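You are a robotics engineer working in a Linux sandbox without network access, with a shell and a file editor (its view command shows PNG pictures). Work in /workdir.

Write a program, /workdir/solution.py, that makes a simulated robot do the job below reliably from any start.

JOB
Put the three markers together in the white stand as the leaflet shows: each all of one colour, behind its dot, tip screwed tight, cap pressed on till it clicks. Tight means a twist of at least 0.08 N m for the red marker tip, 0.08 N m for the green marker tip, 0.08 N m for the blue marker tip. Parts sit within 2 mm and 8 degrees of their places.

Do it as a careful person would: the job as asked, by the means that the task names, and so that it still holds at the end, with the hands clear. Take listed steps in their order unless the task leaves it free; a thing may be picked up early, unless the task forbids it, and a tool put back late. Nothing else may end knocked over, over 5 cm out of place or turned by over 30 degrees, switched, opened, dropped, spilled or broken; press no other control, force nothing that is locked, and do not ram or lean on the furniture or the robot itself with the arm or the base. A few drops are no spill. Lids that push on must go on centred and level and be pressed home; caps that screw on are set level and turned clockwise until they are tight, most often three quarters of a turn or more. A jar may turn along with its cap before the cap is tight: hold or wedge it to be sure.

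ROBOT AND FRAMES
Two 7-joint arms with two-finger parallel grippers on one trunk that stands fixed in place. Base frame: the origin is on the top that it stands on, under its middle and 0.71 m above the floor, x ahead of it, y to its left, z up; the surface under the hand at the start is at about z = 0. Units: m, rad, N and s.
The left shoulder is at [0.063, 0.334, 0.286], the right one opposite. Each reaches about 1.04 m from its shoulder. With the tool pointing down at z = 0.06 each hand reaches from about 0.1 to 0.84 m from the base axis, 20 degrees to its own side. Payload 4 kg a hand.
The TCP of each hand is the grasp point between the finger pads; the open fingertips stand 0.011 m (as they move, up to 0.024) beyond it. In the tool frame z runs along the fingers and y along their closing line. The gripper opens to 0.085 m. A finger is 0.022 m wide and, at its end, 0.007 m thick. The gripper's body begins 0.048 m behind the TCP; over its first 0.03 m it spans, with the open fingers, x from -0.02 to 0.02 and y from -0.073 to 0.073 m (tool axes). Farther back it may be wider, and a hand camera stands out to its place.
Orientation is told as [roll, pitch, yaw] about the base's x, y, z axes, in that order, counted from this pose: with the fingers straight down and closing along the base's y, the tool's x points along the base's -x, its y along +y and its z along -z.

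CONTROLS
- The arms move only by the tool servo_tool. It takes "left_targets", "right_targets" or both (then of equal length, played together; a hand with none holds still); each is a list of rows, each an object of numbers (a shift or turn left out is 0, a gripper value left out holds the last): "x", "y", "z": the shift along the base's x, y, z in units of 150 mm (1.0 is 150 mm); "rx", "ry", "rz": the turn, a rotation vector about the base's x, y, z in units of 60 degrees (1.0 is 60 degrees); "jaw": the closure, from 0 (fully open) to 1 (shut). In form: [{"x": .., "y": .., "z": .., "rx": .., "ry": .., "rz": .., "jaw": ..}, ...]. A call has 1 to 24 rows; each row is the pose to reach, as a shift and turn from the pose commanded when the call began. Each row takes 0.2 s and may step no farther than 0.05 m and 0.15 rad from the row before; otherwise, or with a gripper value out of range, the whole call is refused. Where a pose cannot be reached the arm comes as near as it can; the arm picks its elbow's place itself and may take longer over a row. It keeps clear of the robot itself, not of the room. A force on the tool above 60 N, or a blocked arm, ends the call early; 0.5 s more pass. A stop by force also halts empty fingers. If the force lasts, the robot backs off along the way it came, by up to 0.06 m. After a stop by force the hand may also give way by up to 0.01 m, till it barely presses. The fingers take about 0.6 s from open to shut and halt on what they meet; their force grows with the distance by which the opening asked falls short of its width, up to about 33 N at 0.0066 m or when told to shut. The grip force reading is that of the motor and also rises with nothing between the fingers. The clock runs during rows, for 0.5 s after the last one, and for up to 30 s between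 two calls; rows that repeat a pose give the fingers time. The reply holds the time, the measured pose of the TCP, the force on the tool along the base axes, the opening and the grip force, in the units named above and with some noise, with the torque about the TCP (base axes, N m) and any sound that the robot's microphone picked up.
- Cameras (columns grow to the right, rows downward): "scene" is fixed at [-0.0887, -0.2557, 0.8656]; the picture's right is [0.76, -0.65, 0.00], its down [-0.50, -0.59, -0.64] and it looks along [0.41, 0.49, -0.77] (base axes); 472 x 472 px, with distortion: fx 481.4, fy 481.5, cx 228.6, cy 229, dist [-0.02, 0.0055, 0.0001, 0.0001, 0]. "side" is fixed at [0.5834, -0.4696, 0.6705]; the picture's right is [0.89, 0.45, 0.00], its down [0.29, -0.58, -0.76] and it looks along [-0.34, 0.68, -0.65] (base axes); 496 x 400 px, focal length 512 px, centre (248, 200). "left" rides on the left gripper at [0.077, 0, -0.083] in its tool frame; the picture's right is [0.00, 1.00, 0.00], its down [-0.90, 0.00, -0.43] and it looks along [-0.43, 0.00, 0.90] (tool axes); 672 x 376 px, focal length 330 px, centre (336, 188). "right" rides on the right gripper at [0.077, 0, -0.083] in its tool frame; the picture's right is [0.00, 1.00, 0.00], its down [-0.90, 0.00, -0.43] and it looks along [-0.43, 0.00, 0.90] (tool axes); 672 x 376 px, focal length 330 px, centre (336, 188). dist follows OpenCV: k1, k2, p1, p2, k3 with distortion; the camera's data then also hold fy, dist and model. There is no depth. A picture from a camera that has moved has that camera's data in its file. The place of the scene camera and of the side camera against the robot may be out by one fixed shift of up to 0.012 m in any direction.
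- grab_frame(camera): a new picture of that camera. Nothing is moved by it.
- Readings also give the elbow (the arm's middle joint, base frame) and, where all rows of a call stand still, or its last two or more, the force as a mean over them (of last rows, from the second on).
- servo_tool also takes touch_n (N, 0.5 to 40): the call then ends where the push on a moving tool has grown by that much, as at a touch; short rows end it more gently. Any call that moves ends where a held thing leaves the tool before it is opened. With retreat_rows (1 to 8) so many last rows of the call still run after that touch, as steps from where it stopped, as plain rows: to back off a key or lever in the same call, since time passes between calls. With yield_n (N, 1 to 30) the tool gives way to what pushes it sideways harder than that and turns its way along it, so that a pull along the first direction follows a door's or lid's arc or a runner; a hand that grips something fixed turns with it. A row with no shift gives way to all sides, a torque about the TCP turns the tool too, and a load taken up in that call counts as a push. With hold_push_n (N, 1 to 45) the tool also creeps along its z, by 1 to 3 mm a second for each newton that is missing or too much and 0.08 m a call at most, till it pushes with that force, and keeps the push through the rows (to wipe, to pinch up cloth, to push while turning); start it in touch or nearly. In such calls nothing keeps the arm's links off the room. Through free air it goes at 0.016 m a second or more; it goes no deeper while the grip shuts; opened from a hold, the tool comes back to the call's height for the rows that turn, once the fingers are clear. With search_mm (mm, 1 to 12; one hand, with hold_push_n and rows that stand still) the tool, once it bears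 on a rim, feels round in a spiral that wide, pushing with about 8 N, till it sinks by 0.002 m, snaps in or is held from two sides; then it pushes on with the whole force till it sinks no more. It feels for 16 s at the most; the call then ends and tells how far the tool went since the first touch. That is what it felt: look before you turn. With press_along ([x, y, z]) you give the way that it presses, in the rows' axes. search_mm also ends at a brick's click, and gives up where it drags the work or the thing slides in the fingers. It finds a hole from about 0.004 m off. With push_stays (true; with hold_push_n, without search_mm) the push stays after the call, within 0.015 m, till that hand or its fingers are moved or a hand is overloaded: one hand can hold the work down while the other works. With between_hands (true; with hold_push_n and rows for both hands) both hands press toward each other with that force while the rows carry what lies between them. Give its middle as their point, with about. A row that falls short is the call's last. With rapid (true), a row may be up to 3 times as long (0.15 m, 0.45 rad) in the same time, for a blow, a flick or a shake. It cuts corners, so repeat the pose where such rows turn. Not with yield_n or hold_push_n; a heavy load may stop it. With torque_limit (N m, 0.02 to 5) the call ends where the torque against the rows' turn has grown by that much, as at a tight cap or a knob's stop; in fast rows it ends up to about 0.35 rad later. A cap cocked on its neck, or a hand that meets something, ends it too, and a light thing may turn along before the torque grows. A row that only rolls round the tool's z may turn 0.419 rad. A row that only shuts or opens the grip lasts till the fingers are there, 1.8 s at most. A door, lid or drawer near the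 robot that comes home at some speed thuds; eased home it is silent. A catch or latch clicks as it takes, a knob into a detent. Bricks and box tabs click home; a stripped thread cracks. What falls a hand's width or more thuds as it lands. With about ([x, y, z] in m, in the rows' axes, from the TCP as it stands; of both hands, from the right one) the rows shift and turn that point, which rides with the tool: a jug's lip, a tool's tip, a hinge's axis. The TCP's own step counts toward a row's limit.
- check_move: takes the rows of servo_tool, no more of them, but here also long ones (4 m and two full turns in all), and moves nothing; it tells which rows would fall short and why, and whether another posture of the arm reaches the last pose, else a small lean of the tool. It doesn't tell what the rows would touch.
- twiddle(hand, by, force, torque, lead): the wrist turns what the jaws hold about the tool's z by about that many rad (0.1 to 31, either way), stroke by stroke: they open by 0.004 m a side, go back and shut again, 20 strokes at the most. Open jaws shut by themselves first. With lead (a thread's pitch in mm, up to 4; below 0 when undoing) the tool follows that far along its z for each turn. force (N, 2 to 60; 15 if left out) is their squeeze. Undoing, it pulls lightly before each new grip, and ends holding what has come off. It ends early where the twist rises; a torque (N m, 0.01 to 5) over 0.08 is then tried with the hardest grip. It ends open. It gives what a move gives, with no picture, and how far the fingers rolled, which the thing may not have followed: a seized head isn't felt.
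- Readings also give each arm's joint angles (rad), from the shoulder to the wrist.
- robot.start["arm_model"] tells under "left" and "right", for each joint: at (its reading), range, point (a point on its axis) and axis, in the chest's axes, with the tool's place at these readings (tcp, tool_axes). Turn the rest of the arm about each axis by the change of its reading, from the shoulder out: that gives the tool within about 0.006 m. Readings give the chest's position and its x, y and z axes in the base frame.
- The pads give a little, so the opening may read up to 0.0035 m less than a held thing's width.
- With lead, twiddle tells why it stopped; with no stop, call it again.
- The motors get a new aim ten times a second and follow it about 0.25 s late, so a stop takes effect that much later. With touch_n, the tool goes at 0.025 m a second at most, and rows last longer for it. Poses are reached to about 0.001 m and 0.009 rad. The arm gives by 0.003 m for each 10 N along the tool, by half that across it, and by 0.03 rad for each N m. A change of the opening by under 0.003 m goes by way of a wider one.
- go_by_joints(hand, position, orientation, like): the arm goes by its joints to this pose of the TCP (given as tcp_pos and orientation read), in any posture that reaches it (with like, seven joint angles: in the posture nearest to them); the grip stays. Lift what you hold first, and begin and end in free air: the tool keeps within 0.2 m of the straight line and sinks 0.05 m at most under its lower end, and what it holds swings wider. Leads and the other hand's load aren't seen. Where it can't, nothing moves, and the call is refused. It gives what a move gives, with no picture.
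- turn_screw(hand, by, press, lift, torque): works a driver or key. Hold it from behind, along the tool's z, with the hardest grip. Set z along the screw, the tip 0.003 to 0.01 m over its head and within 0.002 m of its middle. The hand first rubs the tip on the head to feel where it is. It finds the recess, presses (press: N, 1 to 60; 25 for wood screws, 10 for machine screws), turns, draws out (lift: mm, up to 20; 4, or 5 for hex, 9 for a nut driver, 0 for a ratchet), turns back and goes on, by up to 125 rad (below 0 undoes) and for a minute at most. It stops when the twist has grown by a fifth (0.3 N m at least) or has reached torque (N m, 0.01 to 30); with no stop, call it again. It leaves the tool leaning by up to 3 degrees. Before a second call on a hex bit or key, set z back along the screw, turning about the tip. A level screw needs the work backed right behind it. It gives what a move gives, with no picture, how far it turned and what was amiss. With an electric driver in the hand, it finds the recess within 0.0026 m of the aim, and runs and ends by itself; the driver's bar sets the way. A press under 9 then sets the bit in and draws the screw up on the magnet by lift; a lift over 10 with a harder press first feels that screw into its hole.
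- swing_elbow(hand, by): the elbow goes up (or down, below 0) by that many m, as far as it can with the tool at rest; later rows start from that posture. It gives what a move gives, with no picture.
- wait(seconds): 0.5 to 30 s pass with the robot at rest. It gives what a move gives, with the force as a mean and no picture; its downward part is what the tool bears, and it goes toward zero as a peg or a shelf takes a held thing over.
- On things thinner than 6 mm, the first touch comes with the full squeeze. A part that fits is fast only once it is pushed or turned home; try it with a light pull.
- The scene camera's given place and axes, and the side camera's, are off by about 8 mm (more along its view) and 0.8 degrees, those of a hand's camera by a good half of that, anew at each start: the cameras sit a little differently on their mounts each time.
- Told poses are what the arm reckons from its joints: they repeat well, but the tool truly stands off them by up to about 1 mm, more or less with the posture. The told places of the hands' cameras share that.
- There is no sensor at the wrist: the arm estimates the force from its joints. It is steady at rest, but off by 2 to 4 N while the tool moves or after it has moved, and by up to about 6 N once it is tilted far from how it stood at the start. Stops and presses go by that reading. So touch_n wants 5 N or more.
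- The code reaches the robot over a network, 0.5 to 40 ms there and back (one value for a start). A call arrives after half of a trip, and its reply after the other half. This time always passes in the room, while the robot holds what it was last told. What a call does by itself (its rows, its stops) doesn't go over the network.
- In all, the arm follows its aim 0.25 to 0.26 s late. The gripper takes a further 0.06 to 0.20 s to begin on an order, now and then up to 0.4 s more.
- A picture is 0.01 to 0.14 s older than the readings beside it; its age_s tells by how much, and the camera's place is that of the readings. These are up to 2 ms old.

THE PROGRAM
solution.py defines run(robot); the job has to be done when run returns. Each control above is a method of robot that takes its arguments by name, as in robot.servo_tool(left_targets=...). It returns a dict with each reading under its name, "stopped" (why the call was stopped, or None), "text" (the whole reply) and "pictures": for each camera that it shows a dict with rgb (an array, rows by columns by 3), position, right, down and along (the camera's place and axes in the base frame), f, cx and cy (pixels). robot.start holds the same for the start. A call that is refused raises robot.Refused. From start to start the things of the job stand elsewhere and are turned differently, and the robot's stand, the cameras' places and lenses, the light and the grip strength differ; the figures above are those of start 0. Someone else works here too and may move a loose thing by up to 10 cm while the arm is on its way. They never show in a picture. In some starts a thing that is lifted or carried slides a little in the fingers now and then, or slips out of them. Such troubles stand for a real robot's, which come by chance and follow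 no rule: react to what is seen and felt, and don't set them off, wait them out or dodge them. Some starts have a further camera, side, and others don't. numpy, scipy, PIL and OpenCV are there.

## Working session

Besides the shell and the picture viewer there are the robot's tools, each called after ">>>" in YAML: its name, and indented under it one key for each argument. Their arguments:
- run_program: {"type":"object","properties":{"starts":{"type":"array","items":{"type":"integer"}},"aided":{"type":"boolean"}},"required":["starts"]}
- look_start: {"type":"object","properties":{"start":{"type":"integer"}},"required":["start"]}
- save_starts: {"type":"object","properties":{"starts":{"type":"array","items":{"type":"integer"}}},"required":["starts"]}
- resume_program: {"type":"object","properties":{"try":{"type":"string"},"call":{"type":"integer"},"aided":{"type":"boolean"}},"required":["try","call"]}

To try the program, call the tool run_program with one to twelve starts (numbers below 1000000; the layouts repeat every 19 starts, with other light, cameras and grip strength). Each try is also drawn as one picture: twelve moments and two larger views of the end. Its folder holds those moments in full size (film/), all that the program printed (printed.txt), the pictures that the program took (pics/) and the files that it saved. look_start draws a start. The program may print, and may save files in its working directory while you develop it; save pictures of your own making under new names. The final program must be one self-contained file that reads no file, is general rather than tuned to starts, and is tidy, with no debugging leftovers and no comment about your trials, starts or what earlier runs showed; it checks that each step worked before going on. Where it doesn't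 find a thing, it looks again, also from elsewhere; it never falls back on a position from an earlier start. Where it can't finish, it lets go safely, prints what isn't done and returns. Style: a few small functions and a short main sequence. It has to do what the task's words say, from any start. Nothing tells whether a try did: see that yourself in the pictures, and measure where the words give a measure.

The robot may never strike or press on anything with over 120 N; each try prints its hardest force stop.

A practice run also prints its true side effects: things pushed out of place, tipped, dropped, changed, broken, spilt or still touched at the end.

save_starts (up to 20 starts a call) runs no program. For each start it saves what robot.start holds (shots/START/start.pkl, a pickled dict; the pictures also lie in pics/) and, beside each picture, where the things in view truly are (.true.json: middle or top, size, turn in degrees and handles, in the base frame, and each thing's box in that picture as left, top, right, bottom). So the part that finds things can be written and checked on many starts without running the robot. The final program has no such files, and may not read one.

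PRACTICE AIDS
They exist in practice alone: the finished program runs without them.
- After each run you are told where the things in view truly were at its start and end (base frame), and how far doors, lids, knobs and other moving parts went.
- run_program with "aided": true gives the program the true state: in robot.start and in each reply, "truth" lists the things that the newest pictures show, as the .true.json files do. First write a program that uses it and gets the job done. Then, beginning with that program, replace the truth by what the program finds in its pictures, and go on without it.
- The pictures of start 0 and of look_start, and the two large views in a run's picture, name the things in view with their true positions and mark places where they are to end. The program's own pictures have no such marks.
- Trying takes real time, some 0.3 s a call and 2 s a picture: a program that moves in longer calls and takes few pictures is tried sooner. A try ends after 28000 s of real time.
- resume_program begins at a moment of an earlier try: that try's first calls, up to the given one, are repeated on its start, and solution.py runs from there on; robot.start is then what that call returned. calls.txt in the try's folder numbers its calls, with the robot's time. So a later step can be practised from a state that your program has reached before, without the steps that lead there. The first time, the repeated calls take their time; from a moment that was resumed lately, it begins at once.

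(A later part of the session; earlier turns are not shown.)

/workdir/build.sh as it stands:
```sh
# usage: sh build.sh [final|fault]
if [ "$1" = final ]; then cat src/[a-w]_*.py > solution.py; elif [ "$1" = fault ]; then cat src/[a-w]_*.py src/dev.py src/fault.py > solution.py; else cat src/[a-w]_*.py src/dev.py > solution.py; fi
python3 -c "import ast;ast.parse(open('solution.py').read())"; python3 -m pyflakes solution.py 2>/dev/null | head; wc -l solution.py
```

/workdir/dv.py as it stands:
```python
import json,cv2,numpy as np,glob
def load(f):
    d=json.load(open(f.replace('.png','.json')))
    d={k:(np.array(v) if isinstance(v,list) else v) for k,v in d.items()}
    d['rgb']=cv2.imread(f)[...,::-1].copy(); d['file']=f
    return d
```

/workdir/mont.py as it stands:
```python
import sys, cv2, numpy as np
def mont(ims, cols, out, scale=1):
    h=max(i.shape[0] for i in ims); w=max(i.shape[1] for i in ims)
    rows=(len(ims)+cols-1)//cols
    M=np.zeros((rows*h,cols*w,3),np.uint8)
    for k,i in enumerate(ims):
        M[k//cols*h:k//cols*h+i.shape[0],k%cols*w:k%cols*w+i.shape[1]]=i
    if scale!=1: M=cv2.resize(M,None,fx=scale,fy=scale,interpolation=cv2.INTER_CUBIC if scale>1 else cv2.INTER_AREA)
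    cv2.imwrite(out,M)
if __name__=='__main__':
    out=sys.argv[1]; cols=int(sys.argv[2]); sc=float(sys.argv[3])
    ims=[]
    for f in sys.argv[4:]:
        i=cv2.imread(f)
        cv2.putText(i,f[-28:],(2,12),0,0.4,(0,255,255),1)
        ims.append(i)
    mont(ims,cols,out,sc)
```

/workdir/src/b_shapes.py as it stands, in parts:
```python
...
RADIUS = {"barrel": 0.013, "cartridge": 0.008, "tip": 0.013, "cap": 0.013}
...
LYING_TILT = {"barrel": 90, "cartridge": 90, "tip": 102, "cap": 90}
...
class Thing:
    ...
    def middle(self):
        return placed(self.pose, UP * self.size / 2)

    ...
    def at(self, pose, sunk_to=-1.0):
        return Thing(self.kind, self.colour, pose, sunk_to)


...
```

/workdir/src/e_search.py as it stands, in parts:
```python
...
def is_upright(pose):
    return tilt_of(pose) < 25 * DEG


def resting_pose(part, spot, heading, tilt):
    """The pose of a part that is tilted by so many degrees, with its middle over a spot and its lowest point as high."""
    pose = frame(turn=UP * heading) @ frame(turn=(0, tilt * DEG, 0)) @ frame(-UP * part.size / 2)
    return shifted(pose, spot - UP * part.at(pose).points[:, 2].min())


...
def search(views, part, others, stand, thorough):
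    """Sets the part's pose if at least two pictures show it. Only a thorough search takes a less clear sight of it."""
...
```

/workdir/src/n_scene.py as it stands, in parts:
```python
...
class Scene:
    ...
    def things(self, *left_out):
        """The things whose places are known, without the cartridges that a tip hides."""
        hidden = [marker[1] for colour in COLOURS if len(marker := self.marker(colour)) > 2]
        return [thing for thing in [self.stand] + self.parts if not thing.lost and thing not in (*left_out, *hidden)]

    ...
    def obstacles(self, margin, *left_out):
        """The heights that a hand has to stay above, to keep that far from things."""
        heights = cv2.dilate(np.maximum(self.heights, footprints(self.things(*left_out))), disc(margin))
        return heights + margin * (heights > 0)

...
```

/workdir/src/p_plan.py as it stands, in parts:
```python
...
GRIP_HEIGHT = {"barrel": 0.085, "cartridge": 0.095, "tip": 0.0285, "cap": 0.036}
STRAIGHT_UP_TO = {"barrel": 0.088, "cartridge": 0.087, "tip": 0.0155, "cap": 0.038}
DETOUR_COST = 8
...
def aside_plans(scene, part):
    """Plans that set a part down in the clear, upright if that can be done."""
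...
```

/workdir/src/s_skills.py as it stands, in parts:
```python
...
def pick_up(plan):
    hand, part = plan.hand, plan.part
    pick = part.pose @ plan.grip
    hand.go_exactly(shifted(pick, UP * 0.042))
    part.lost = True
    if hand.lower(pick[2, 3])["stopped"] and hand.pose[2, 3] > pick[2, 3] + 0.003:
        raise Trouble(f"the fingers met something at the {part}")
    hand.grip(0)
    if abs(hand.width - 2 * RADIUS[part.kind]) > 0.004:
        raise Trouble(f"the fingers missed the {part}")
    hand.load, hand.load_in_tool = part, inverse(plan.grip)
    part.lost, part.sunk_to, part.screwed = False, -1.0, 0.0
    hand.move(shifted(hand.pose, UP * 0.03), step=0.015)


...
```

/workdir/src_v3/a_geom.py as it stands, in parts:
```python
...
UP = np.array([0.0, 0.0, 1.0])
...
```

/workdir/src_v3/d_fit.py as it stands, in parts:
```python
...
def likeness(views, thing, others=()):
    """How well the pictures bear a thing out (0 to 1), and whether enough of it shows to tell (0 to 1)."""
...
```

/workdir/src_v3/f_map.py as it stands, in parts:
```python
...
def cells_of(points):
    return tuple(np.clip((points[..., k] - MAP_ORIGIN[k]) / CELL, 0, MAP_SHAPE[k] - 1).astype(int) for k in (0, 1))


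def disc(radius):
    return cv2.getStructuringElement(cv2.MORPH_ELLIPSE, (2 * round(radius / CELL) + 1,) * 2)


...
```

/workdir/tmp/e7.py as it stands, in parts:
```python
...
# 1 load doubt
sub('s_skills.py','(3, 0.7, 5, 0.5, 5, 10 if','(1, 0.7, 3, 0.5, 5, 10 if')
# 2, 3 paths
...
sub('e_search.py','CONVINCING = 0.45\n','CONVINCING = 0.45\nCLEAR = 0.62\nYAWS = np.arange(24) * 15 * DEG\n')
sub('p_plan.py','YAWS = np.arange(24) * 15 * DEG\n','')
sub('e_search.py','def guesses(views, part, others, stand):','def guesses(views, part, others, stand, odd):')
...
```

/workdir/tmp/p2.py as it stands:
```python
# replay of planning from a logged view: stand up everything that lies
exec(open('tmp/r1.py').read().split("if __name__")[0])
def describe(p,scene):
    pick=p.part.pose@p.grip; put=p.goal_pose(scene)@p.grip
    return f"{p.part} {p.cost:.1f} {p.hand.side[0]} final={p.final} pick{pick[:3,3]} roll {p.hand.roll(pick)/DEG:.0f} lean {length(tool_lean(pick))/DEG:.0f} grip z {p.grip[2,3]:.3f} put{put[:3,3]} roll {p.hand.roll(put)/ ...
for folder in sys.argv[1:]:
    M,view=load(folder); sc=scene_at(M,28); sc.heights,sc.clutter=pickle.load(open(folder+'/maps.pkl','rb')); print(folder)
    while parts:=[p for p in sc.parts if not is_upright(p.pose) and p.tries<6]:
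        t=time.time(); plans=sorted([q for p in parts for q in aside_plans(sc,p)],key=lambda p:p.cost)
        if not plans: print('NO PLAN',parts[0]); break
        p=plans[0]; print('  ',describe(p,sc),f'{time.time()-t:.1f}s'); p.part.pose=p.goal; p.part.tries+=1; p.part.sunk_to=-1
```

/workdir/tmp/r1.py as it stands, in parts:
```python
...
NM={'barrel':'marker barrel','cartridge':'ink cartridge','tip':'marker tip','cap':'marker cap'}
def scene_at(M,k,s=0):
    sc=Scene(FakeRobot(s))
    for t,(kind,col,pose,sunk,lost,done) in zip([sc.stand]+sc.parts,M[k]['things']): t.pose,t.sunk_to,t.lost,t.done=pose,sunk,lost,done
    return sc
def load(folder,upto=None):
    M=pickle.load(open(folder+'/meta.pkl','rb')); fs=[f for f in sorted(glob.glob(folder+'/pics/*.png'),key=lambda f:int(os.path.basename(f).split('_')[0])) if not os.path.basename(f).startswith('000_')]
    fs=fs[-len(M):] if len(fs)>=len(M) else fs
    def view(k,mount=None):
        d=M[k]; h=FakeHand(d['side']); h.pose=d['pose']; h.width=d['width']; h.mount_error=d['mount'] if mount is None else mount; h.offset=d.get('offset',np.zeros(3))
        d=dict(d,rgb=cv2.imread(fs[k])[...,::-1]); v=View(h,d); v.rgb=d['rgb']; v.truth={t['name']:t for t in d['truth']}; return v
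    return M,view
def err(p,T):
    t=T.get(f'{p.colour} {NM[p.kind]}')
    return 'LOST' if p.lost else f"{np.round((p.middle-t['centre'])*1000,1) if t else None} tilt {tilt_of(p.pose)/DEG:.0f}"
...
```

```bash
cd /workdir && cat > tmp/p3.py <<'EOF'
# planning chains for parts that lie at random spots
exec(open('tmp/p2.py').read().split("for folder in sys.argv")[0])
kind=sys.argv[1]; rng=np.random.default_rng(1); res=[]
for folder in sys.argv[2:]:
  for rep in range(3):
    M,view=load(folder); sc=scene_at(M,28); sc.heights,sc.clutter=pickle.load(open(folder+'/maps.pkl','rb'))
    part=next(p for p in sc.parts if p.kind==kind)
    obst=sc.obstacles(0.003,part)
    while True:
        other=rng.choice(sc.parts); spot=np.r_[other.middle[:2]+rng.normal(0,0.07,2),0]
        level=0.016*(np.nan_to_num(cv2.dilate(sc.clutter,disc(0.02)))[cells_of(spot)]>0.5)
        pose=resting_pose(part,spot+UP*level,rng.uniform(0,6.28),LYING_TILT[kind])
        if obst[cells_of(part.at(pose).points)].max()==0 and obst[cells_of(spot)]==0 and spot[0]>0.14: break
    part.pose=pose; part.sunk_to=-1; print(folder,spot,level); n=0; worst=0
    while not is_upright(part.pose) and part.tries<6:
        t=time.time(); plans=sorted(aside_plans(sc,part),key=lambda p:p.cost)
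        if not plans: print('NO PLAN'); n=9; break
        p=plans[0]; print('  ',describe(p,sc)[:175],f'{time.time()-t:.1f}s'); part.pose=p.goal; part.tries+=1; n+=1; worst=max(worst,p.cost)
    res.append((n,round(worst)))
print(kind,res)
EOF
export OMP_NUM_THREADS=1; nproc; for k in tip cap cartridge barrel; do ./py tmp/p3.py $k runs/013_start{19,22,27,28,30,31,34} > tmp/o_$k.txt 2>&1 & done; wait; tail -qn1 tmp/o_*.txt; head -50 tmp/o_tip.txt
```

```text
1
barrel [(1, 18), (1, 19), (1, 15), (2, 21), (1, 17), (1, 14), (1, 14), (1, 15), (1, 13), (2, 20), (1, 20), (2, 20), (1, 16), (1, 20), (1, 14), (1, 13), (1, 21), (1, 15), (2, 20), (2, 28), (2, 21)]
cap [(2, 37), (2, 20), (2, 23), (1, 12), (2, 83), (2, 21), (1, 15), (1, 14), (1, 15), (2, 20), (1, 16), (1, 21), (2, 23), (1, 15), (2, 20), (1, 13), (2, 22), (2, 20), (1, 15), (2, 20), (1, 19)]
cartridge [(2, 35), (2, 21), (2, 22), (2, 82), (2, 23), (2, 21), (1, 18), (1, 21), (2, 25), (2, 22), (2, 22), (2, 22), (2, 23), (1, 20), (2, 22), (1, 22), (2, 21), (1, 24), (2, 22), (2, 21), (2, 23)]
tip [(6, 41), (6, 31), (6, 32), (6, 32), (6, 87), (6, 31), (6, 31), (6, 31), (6, 30), (6, 31), (6, 86), (6, 31), (6, 32), (6, 31), (6, 31), (6, 31), (6, 31), (6, 31), (6, 31), (6, 31), (6, 31)]
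runs/013_start19 [0.434 0.05  0.   ] 0.016
   red tip 40.9 r final=False pick[0.419 0.048 0.05 ] roll 293 lean 20 grip z 0.006 put[ 0.552 -0.299  0.036] roll 234 lean 3 goaltilt 102 axis [-0.489 -0.847 -0.208] 1.4s
   red tip 22.5 r final=False pick[ 0.551 -0.3    0.028] roll 243 lean 12 grip z 0.009 put[ 0.551 -0.3    0.028] roll 243 lean 12 goaltilt 102 axis [-0.489 -0.847 -0.208] 1.4s
   red tip 24.7 r final=False pick[ 0.551 -0.3    0.028] roll 243 lean 12 grip z 0.009 put[ 0.551 -0.3    0.028] roll 243 lean 12 goaltilt 102 axis [-0.489 -0.847 -0.208] 1.3s
   red tip 26.6 r final=False pick[ 0.553 -0.297  0.026] roll 234 lean 3 grip z 0.006 put[ 0.553 -0.297  0.026] roll 234 lean 3 goaltilt 102 axis [-0.489 -0.847 -0.208] 1.3s
   red tip 29.0 r final=False pick[ 0.549 -0.303  0.029] roll 252 lean 27 grip z 0.013 put[ 0.514 -0.303  0.029] roll 253 lean 27 goaltilt 102 axis [-0.489 -0.847 -0.208] 1.3s
   red tip 31.1 r final=False pick[ 0.518 -0.295  0.029] roll 226 lean 18 grip z 0.004 put[ 0.518 -0.295  0.029] roll 226 lean 18 goaltilt 102 axis [-0.489 -0.847 -0.208] 1.4s
runs/013_start19 [0.429 0.015 0.   ] 0.016
   red tip 22.2 r final=False pick[0.427 0.019 0.044] roll 270 lean 27 grip z 0.016 put[ 0.547 -0.306  0.028] roll 253 lean 27 goaltilt 102 axis [-0.489 -0.847 -0.208] 1.7s
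   red tip 22.6 r final=False pick[ 0.553 -0.297  0.026] roll 234 lean 3 grip z 0.006 put[ 0.553 -0.297  0.026] roll 234 lean 3 goaltilt 102 axis [-0.489 -0.847 -0.208] 1.6s
   red tip 24.6 r final=False pick[ 0.549 -0.303  0.029] roll 252 lean 27 grip z 0.013 put[ 0.549 -0.303  0.029] roll 252 lean 27 goaltilt 102 axis [-0.489 -0.847 -0.208] 1.6s
   red tip 26.6 r final=False pick[ 0.553 -0.297  0.026] roll 234 lean 3 grip z 0.006 put[ 0.553 -0.297  0.026] roll 234 lean 3 goaltilt 102 axis [-0.489 -0.847 -0.208] 1.7s
   red tip 29.0 r final=False pick[ 0.551 -0.3    0.028] roll 243 lean 12 grip z 0.009 put[ 0.551 -0.265  0.028] roll 238 lean 12 goaltilt 102 axis [-0.489 -0.847 -0.208] 1.6s
   red tip 30.7 r final=False pick[ 0.553 -0.262  0.026] roll 230 lean 3 grip z 0.006 put[ 0.553 -0.297  0.026] roll 234 lean 3 goaltilt 102 axis [-0.489 -0.847 -0.208] 1.6s
runs/013_start19 [0.402 0.112 0.   ] 0.016
   red tip 24.6 l final=False pick[0.402 0.125 0.048] roll 301 lean 3 grip z 0.007 put[0.44  0.368 0.032] roll 262 lean 3 goaltilt 102 axis [-0.    -0.978 -0.208] 1.7s
   red tip 22.9 l final=False pick[0.44  0.372 0.029] roll 250 lean 18 grip z 0.004 put[0.44  0.372 0.029] roll 250 lean 18 goaltilt 102 axis [-0.    -0.978 -0.208] 1.8s
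   red tip 24.9 l final=False pick[0.44  0.372 0.029] roll 250 lean 18 grip z 0.004 put[0.44  0.372 0.029] roll 250 lean 18 goaltilt 102 axis [-0.    -0.978 -0.208] 1.3s
   red tip 27.2 l final=False pick[0.44  0.37  0.026] roll 262 lean 3 grip z 0.006 put[0.453 0.363 0.026] roll 205 lean 3 goaltilt 102 axis [-0.847 -0.489 -0.208] 1.7s
   red tip 29.0 l final=False pick[0.453 0.363 0.026] roll 205 lean 3 grip z 0.006 put[0.453 0.328 0.026] roll 210 lean 3 goaltilt 102 axis [-0.847 -0.489 -0.208] 1.9s
   red tip 31.5 l final=False pick[0.453 0.328 0.026] roll 210 lean 3 grip z 0.006 put[0.44  0.405 0.026] roll 257 lean 3 goaltilt 102 axis [-0.    -0.978 -0.208] 1.9s
runs/013_start22 [ 0.484 -0.01   0.   ] 0.016
   red tip 21.4 r final=False pick[0.481 0.002 0.044] roll 251 lean 12 grip z 0.009 put[ 0.545 -0.053  0.028] roll 246 lean 12 goaltilt 102 axis [-0.    -0.978 -0.208] 1.9s
   red tip 23.2 r final=False pick[ 0.545 -0.053  0.028] roll 246 lean 12 grip z 0.009 put[ 0.545 -0.053  0.028] roll 246 lean 12 goaltilt 102 axis [-0.    -0.978 -0.208] 2.1s
   red tip 25.5 r final=False pick[ 0.545 -0.053  0.028] roll 246 lean 12 grip z 0.009 put[ 0.557 -0.1    0.028] roll 151 lean 12 goaltilt 102 axis [-0.978  0.    -0.208] 2.0s
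   red tip 27.2 r final=False pick[ 0.557 -0.1    0.028] roll 151 lean 12 grip z 0.009 put[ 0.557 -0.1    0.028] roll 151 lean 12 goaltilt 102 axis [-0.978  0.    -0.208] 2.1s
   red tip 29.3 r final=False pick[ 0.557 -0.1    0.028] roll 151 lean 12 grip z 0.009 put[ 0.557 -0.1    0.028] roll 151 lean 12 goaltilt 102 axis [-0.978  0.    -0.208] 2.1s
   red tip 31.7 r final=False pick[ 0.553 -0.1    0.029] roll 146 lean 27 grip z 0.013 put[ 0.553 -0.1    0.029] roll 146 lean 27 goaltilt 102 axis [-0.978  0.    -0.208] 1.9s
runs/013_start22 [0.245 0.03  0.   ] 0.016
   red tip 87.0 l final=False pick[0.242 0.013 0.049] roll 182 lean 20 grip z 0.004 put[0.454 0.328 0.034] roll 210 lean 3 goaltilt 102 axis [-0.847 -0.489 -0.208] 1.5s
   red tip 22.9 l final=False pick[0.453 0.328 0.026] roll 210 lean 3 grip z 0.006 put[0.453 0.328 0.026] roll 210 lean 3 goaltilt 102 axis [-0.847 -0.489 -0.208] 1.0s
   red tip 25.1 l final=False pick[0.453 0.328 0.026] roll 210 lean 3 grip z 0.006 put[0.453 0.328 0.026] roll 210 lean 3 goaltilt 102 axis [-0.847 -0.489 -0.208] 1.1s
   red tip 27.4 l final=False pick[0.453 0.328 0.026] roll 210 lean 3 grip z 0.006 put[0.448 0.368 0.026] roll 233 lean 3 goaltilt 102 axis [-0.489 -0.847 -0.208] 1.3s
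   red tip 29.2 l final=False pick[0.448 0.37  0.029] roll 225 lean 18 grip z 0.004 put[0.448 0.405 0.029] roll 220 lean 18 goaltilt 102 axis [-0.489 -0.847 -0.208] 1.0s
   red tip 31.2 l final=False pick[0.449 0.406 0.028] roll 215 lean 33 grip z 0.002 put[0.449 0.371 0.028] roll 219 lean 33 goaltilt 102 axis [-0.489 -0.847 -0.208] 1.2s
runs/013_start22 [0.241 0.254 0.   ] 0.016
   red tip 22.5 r final=False pick[0.246 0.259 0.045] roll 144 lean 27 grip z 0.013 put[0.482 0.254 0.029] roll 150 lean 27 goaltilt 102 axis [-0.847 -0.489 -0.208] 0.8s
   red tip 23.0 l final=False pick[0.485 0.256 0.028] roll 227 lean 12 grip z 0.009 put[0.485 0.256 0.028] roll 227 lean 12 goaltilt 102 axis [-0.847 -0.489 -0.208] 0.7s
   red tip 25.1 l final=False pick[0.485 0.256 0.028] roll 227 lean 12 grip z 0.009 put[0.485 0.256 0.028] roll 227 lean 12 goaltilt 102 axis [-0.847 -0.489 -0.208] 0.7s
   red tip 27.5 l final=False pick[0.485 0.256 0.028] roll 227 lean 12 grip z 0.009 put[0.481 0.33  0.028] roll 249 lean 12 goaltilt 102 axis [-0.489 -0.847 -0.208] 0.8s
   red tip 28.9 l final=False pick[0.483 0.333 0.026] roll 238 lean 3 grip z 0.006 put[0.483 0.333 0.026] roll 238 lean 3 goaltilt 102 axis [-0.489 -0.847 -0.208] 0.7s
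   red tip 31.2 l final=False pick[0.483 0.333 0.026] roll 238 lean 3 grip z 0.006 put[0.448 0.333 0.026] roll 238 lean 3 goaltilt 102 axis [-0.489 -0.847 -0.208] 0.7s
runs/013_start27 [ 0.342 -0.038  0.   ] 0.016
   red tip 22.5 r final=False pick[ 0.335 -0.041  0.045] roll 162 lean 27 grip z 0.013 put[ 0.549 -0.268  0.029] roll 68 lean 27 goaltilt 102 axis [-0.489 -0.847 -0.208] 0.7s
   red tip 22.6 r final=False pick[ 0.549 -0.268  0.029] roll 248 lean 27 grip z 0.013 put[ 0.549 -0.268  0.029] roll 248 lean 27 goaltilt 102 axis [-0.489 -0.847 -0.208] 0.7s
   red tip 24.5 r final=False pick[ 0.549 -0.268  0.029] roll 248 lean 27 grip z 0.013 put[ 0.549 -0.268  0.029] roll 248 lean 27 goaltilt 102 axis [-0.489 -0.847 -0.208] 0.6s
   red tip 26.5 r final=False pick[ 0.553 -0.262  0.026] roll 230 lean 3 grip z 0.006 put[ 0.553 -0.262  0.026] roll 230 lean 3 goaltilt 102 axis [-0.489 -0.847 -0.208] 0.6s
   red tip 29.0 r final=False pick[ 0.553 -0.262  0.026] roll 230 lean 3 grip z 0.006 put[ 0.553 -0.227  0.026] roll 226 lean 3 goaltilt 102 axis [-0.489 -0.847 -0.208] 0.6s
   red tip 31.1 r final=False pick[ 0.549 -0.233  0.029] roll 243 lean 27 grip z 0.013 put[ 0.549 -0.233  0.029] roll 243 lean 27 goaltilt 102 axis [-0.489 -0.847 -0.208] 0.8s
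runs/013_start27 [ 0.306 -0.157  0.   ] 0.016
```

```bash
cd /workdir && cat > tmp/e8.py <<'EOF'
from tmp.ed import *
sub('p_plan.py','"tip": 0.0155','"tip": 0.025')
sub('s_skills.py','2 * RADIUS[part.kind]) > 0.004','2 * RADIUS[part.kind]) > 0.005')
EOF
./py tmp/e8.py; nproc; export OMP_NUM_THREADS=1; for k in tip; do ./py tmp/p3.py $k runs/013_start{19,22,27,28,30,31,34} > tmp/o_$k.txt 2>&1 & done; wait; tail -qn1 tmp/o_tip.txt; head -30 tmp/o_tip.txt
```

```text
2
tip [(2, 40), (2, 22), (2, 24), (1, 15), (2, 87), (2, 22), (2, 22), (2, 21), (1, 19), (2, 22), (1, 75), (2, 25), (2, 22), (2, 22), (2, 21), (1, 17), (2, 25), (2, 22), (1, 19), (2, 21), (2, 25)]
runs/013_start19 [0.434 0.05  0.   ] 0.016
   red tip 39.9 r final=False pick[0.425 0.046 0.049] roll 294 lean 20 grip z 0.013 put[ 0.549 -0.304  0.034] roll 235 lean 3 goaltilt 102 axis [-0.489 -0.847 -0.208] 0.7s
   red tip 14.5 r final=False pick[ 0.542 -0.316  0.026] roll 271 lean 57 grip z 0.028 put[ 0.545 -0.329  0.028] roll 245 lean 45 goaltilt 0 axis [0. 0. 1.] 0.6s
runs/013_start19 [0.429 0.015 0.   ] 0.016
   red tip 21.6 r final=False pick[0.427 0.019 0.044] roll 270 lean 27 grip z 0.016 put[ 0.547 -0.306  0.028] roll 253 lean 27 goaltilt 102 axis [-0.489 -0.847 -0.208] 0.6s
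   red tip 14.6 r final=False pick[ 0.542 -0.316  0.026] roll 271 lean 57 grip z 0.028 put[ 0.545 -0.329  0.028] roll 245 lean 45 goaltilt 0 axis [0. 0. 1.] 0.6s
runs/013_start19 [0.402 0.112 0.   ] 0.016
   red tip 24.2 l final=False pick[0.402 0.125 0.048] roll 301 lean 3 grip z 0.007 put[0.44  0.368 0.032] roll 262 lean 3 goaltilt 102 axis [-0.    -0.978 -0.208] 0.6s
   red tip 16.0 l final=False pick[0.44  0.351 0.028] roll 117 lean 42 grip z 0.025 put[0.466 0.335 0.025] roll 79 lean 60 goaltilt 0 axis [0. 0. 1.] 0.6s
runs/013_start22 [ 0.484 -0.01   0.   ] 0.016
   red tip 15.4 r final=False pick[ 0.485 -0.016  0.042] roll 276 lean 57 grip z 0.028 put[ 0.545 -0.364  0.028] roll 249 lean 45 goaltilt 0 axis [0. 0. 1.] 0.7s
runs/013_start22 [0.245 0.03  0.   ] 0.016
   red tip 86.8 l final=False pick[0.242 0.013 0.049] roll 182 lean 20 grip z 0.004 put[0.454 0.328 0.034] roll 210 lean 3 goaltilt 102 axis [-0.847 -0.489 -0.208] 0.6s
   red tip 16.1 r final=False pick[0.434 0.317 0.026] roll 136 lean 57 grip z 0.028 put[ 0.553 -0.148  0.028] roll 120 lean 45 goaltilt 0 axis [0. 0. 1.] 0.6s
runs/013_start22 [0.241 0.254 0.   ] 0.016
   red tip 22.0 r final=False pick[0.244 0.257 0.044] roll 144 lean 27 grip z 0.016 put[0.479 0.252 0.028] roll 150 lean 27 goaltilt 102 axis [-0.847 -0.489 -0.208] 0.5s
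   red tip 15.7 r final=False pick[0.469 0.247 0.026] roll 142 lean 57 grip z 0.028 put[ 0.553 -0.148  0.028] roll 120 lean 45 goaltilt 0 axis [0. 0. 1.] 0.5s
runs/013_start27 [ 0.342 -0.038  0.   ] 0.016
   red tip 22.0 r final=False pick[ 0.337 -0.04   0.045] roll 159 lean 12 grip z 0.015 put[ 0.548 -0.27   0.029] roll 59 lean 12 goaltilt 102 axis [-0.489 -0.847 -0.208] 0.6s
   red tip 14.0 r final=False pick[ 0.542 -0.281  0.026] roll 266 lean 57 grip z 0.028 put[ 0.545 -0.259  0.028] roll 239 lean 45 goaltilt 0 axis [0. 0. 1.] 0.5s
runs/013_start27 [ 0.306 -0.157  0.   ] 0.016
   red tip 21.3 l final=False pick[ 0.31  -0.154  0.044] roll 291 lean 27 grip z 0.016 put[ 0.375 -0.205  0.028] roll 252 lean 27 goaltilt 102 axis [-0.978  0.    -0.208] 0.5s
   red tip 15.1 l final=False pick[ 0.363 -0.205  0.026] roll 266 lean 57 grip z 0.028 put[ 0.354 -0.205  0.028] roll 82 lean 45 goaltilt 0 axis [0. 0. 1.] 0.5s
runs/013_start27 [0.149 0.148 0.   ] 0.0
   red tip 18.8 r final=False pick[0.141 0.148 0.027] roll 259 lean 42 grip z 0.028 put[0.466 0.375 0.028] roll 179 lean 60 goaltilt 0 axis [0. 0. 1.] 0.5s
runs/013_start28 [0.193 0.136 0.   ] 0.0
   red tip 22.1 r final=False pick[0.187 0.144 0.027] roll 231 lean 3 grip z 0.012 put[ 0.55  -0.337  0.027] roll 239 lean 3 goaltilt 102 axis [-0.489 -0.847 -0.208] 0.4s
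   red tip 14.4 r final=False pick[ 0.542 -0.351  0.026] roll 275 lean 57 grip z 0.028 put[ 0.545 -0.364  0.028] roll 249 lean 45 goaltilt 0 axis [0. 0. 1.] 0.5s
runs/013_start28 [ 0.462 -0.021  0.   ] 0.016
   red tip 75.0 l final=False pick[ 0.458 -0.027  0.043] roll 113 lean 42 grip z 0.028 put[0.466 0.37  0.028] roll 75 lean 60 goaltilt 0 axis [0. 0. 1.] 0.5s
```

View /workdir/start0/pics/000_scene.png

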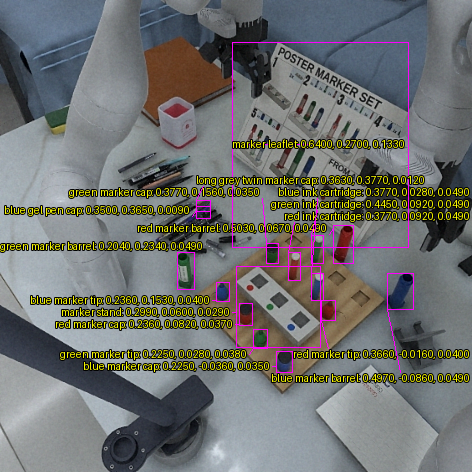

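```bash
cd /workdir && cat > tmp/m2.py <<'EOF'
from lab import *
ims=[]
for n in (19,22,27,28,30,31):
    h,c=pickle.load(open(f'runs/013_start{n}/maps.pkl','rb'))
    im=np.dstack([np.nan_to_num(c,nan=0.5)*200]*3); im[...,2]=np.maximum(im[...,2],np.clip(h*1500,0,255)); im[np.isnan(c)]=(90,40,0)
    im=np.uint8(im).copy()
    a=cells_of(np.array([[0.16,-0.45],[0.56,0.46]])); cv2.rectangle(im,(int(a[1][0]),int(a[0][0])),(int(a[1][1]),int(a[0][1])),(0,255,0),1)
    ims.append(im[::-1,::-1])
cv2.imwrite('tmp/a.png',cv2.resize(np.vstack([np.hstack(ims[:3]),np.hstack(ims[3:])]),None,fx=0.75,fy=0.75,interpolation=cv2.INTER_AREA))
EOF
./py tmp/m2.py
```

```text
(no output)
```

View /workdir/tmp/a.png

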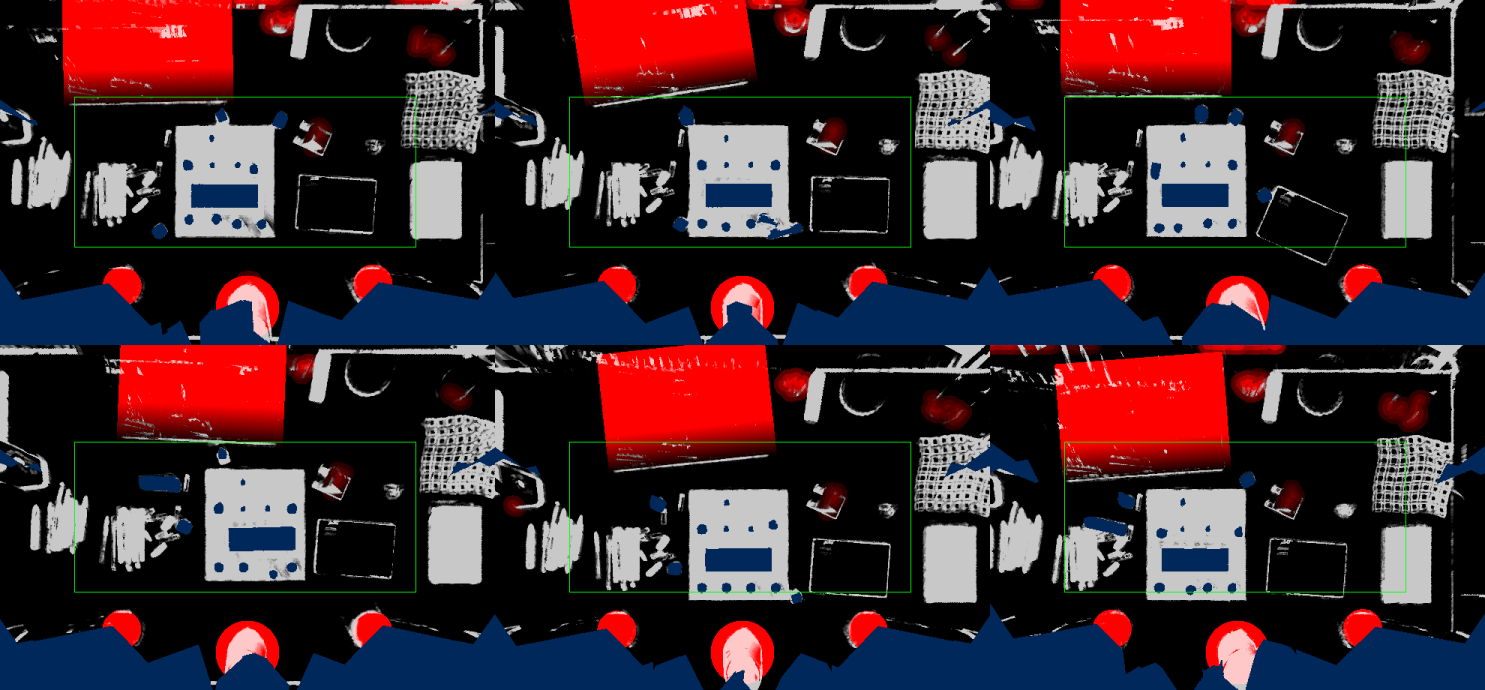

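```bash
cd /workdir && cat > tmp/r6.py <<'EOF'
# replay each find_again of the fault runs: search on its first three views
exec(open('tmp/r1.py').read().split("if __name__")[0])
import re
for folder in sys.argv[1:]:
    M,view=load(folder); last=[]; 
    for line in open(folder+'/log.txt'):
        if m:=re.match(r'      \. view (\d+)',line): last.append(int(m[1]))
        if m:=re.match(r'  find_again \(.*?\) (\w+) (\w+):',line):
            ks=last[-3:]; sc=scene_at(M,ks[0]); V=[view(k) for k in ks]; T={}
            for v in V: T.update(v.truth)
            p=next(p for p in sc.parts if (p.colour,p.kind)==(m[1],m[2])); p.lost=True
            t=time.time()
            for th in (False,True):
                if p.lost: search(V,p,sc.things(),sc.stand,th)
            tr=T.get(f'{p.colour} {NM[p.kind]}',{})
            print(folder[-3:],p,err(p,T),'true',tr.get('tilt'),'' if p.lost else np.round(likeness(V,p,sc.things(p)),2),f'{time.time()-t:.1f}s','| was',line.split('| err')[-1].strip()[:22])
EOF
export OMP_NUM_THREADS=1; ./py tmp/r6.py runs/014_start10{0,1,2,3,4} > tmp/a.txt 2>&1 & ./py tmp/r6.py runs/014_start10{5,6,7,8,9} > tmp/b.txt 2>&1; wait; cat tmp/a.txt tmp/b.txt
```

```text
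100 red tip LOST true 0  2.7s | was [-0.8  0.  -1.3] true 
101 blue cartridge [-0.5 -0.1  0.6] tilt 91 true 90 [0.92 1.  ] 0.8s | was [-0.5 -0.1  0.4] true 
101 blue cartridge [-0.6  0.   0.4] tilt 92 true 90 [0.92 1.  ] 0.8s | was [-0.6 -0.   0.1] true 
101 blue cartridge [-0.6 -0.2  1.7] tilt 93 true 90 [0.9 1. ] 0.9s | was [-0.5 -0.2  1.1] true 
101 red cap [ 6.5 -0.2  0.3] tilt 88 true 90 [0.8 1. ] 0.3s | was [ 6.7  0.  -0.1] true 
101 red cap [ 0.5  0.7 -0.3] tilt 88 true 90 [0.9 1. ] 0.2s | was [ 0.7  0.7 -0.9] true 
101 green cap [-0.1  0.8  0.7] tilt 90 true 90 [0.93 1.  ] 0.2s | was [ 0.   0.8 -0.5] true 
101 green cap [-0.1  0.7 -0.2] tilt 89 true 90 [0.94 1.  ] 0.2s | was [-0.   0.7 -1. ] true 
102 red cartridge LOST true 0  2.9s | was [ 0.6 -0.6  0. ] true 
102 red tip [ 0.6 -0.6  0. ] tilt 103 true 103 [0.94 1.  ] 0.4s | was [ 0.8 -0.5 -1. ] true 
102 red tip [ 0.8 -0.6  0.9] tilt 103 true 102 [0.98 1.  ] 0.5s | was [ 0.8 -0.9  1. ] true 
102 green tip [-0.1  0.4 -0.2] tilt 3 true 0 [0.79 1.  ] 0.3s | was [-0.1 -0.1 -0.2] true 
102 green cap [ 0.7 -0.4 -1. ] tilt 1 true 0 [0.77 1.  ] 0.3s | was [ 1.  -0.3 -0. ] true 
103 red cartridge [-0.9  0.   0.4] tilt 0 true 0 [0.8 1. ] 0.3s | was [-1.   0.1  0.5] true 
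103 red cartridge [-1.3  0.1  0.2] tilt 1 true 0 [0.82 1.  ] 0.6s | was [-1.2  0.   0.3] true 
103 red cartridge [ 0.1 -0.6  0.6] tilt 91 true 90 [0.91 1.  ] 0.5s | was [ 0.1 -0.6  0.2] true 
103 red cartridge [-0.1 -0.4  0.7] tilt 90 true 90 [0.94 1.  ] 0.4s | was [-0.2 -0.4  0.5] true 
103 red tip [-1.8  0.6  0.3] tilt 3 true 0 [0.8 1. ] 0.3s | was [-1.1  0.2  1.2] true 
103 red tip LOST true 11  2.7s | was [-0.8  3.5 -4.9] true 
104 green barrel [-0.9  0.1  1.1] tilt 91 true 90 [0.92 1.  ] 0.5s | was [-0.8  0.1  0.6] true 
104 red cartridge [-0.4  0.3  0.4] tilt 0 true 0 [0.84 1.  ] 0.4s | was [-0.4  0.3  0.2] true 
104 green tip [-0.2  0.   0.2] tilt 141 true 138 [0.79 1.  ] 1.5s | was [12.7  1.8 23.8] true 
104 green tip [-0.5  0.5 -0.1] tilt 138 true 138 [0.77 1.  ] 1.3s | was [10.9  1.8 21.5] true 
104 green tip [-1.4  0.3  1.1] tilt 137 true 138 [0.76 1.  ] 1.3s | was [ 9.7 -1.8 22.9] true 
104 green tip [-1.2  0.8  0.3] tilt 138 true 138 [0.77 1.  ] 1.4s | was [10.3 -0.7 22.2] true 
104 green tip [-0.9  0.9 -0.1] tilt 138 true 138 [0.77 1.  ] 1.2s | was [ 9.1  0.6 22.2] true 
104 green tip [-0.8  0.3  0.7] tilt 104 true 102 [0.76 1.  ] 0.3s | was [-0.7  0.3  0.4] true 
104 green tip [-1.2  0.6  0.1] tilt 102 true 102 [0.87 1.  ] 0.3s | was [-1.2  0.6 -1. ] true 
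105 red barrel [ 0.5  1.9 -0.4] tilt 91 true 90 [0.85 1.  ] 0.5s | was [ 0.4  1.9 -0.6] true 
106 green barrel [-0.8  0.3 -1.5] tilt 90 true 89 [0.89 1.  ] 0.4s | was [-0.7  0.4 -0.8] true 
106 green barrel [-0.8  0.4 -0.1] tilt 90 true 90 [0.94 1.  ] 0.3s | was [-0.8  0.3 -0.2] true 
106 green barrel [-1.4  0.1 -1.8] tilt 1 true 0 [0.75 1.  ] 0.5s | was [-1.1  0.4 -2.3] true 
106 green barrel [ 0.1  0.8 -3.6] tilt 0 true 0 [0.81 1.  ] 0.6s | was [-0.1  0.8 -2.8] true 
106 green barrel [-0.1  0.7 -3.2] tilt 0 true 0 [0.83 1.  ] 0.6s | was [-0.3  0.7 -2.8] true 
106 green cartridge [-1.   0.8  0.7] tilt 109 true 72 [0.95 1.  ] 0.6s | was [-1.   0.8  0.7] true 
106 green cartridge [-0.2 -0.4 -0.8] tilt 1 true 180 [0.75 1.  ] 0.6s | was [-0.2 -0.6 -0.2] true 
107 blue barrel [ 0.3 -0.3  0.4] tilt 0 true 0 [0.8 1. ] 0.7s | was [ 0.6 -0.4 -0.3] true 
107 green barrel [ 0.1 -0.  -2.2] tilt 0 true 0 [0.79 1.  ] 0.6s | was [-1.2  0.  -2.6] true 
107 green barrel [-0.1 -0.4 -0.8] tilt 94 true 93 [0.85 1.  ] 0.5s | was [ 0.1 -0.2 -1.1] true 
108 red barrel [-0.2  0.8 -0.6] tilt 81 true 79 [0.51 1.  ] 5.7s | was [-1.5 -0.5  0.8] true 
108 red cartridge [-1.1  0.   2.1] tilt 89 true 90 [0.79 1.  ] 0.4s | was [-1.1 -0.   2. ] true 
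108 red cartridge [-0.1 -0.   2.7] tilt 92 true 90 [0.85 1.  ] 0.6s | was [-0.1  0.1  2.4] true 
109 red cartridge LOST true 0  3.1s | was [-0.5  0.3  0. ] true 
109 green tip [-1.3  0.  -0.1] tilt 103 true 102 [0.87 1.  ] 0.4s | was [-1.2  0.   0.1] true 
109 green tip [-0.7 -0.5 -0.2] tilt 102 true 102 [0.9 1. ] 0.4s | was [-0.6 -0.6 -0.8] true 
109 green tip [-0.5 -0.2  1. ] tilt 104 true 103 [0.88 1.  ] 0.3s | was [-0.4 -0.  -0.1] true 
```

```bash
cd /workdir && sh build.sh
```

```text
1563 solution.py
```

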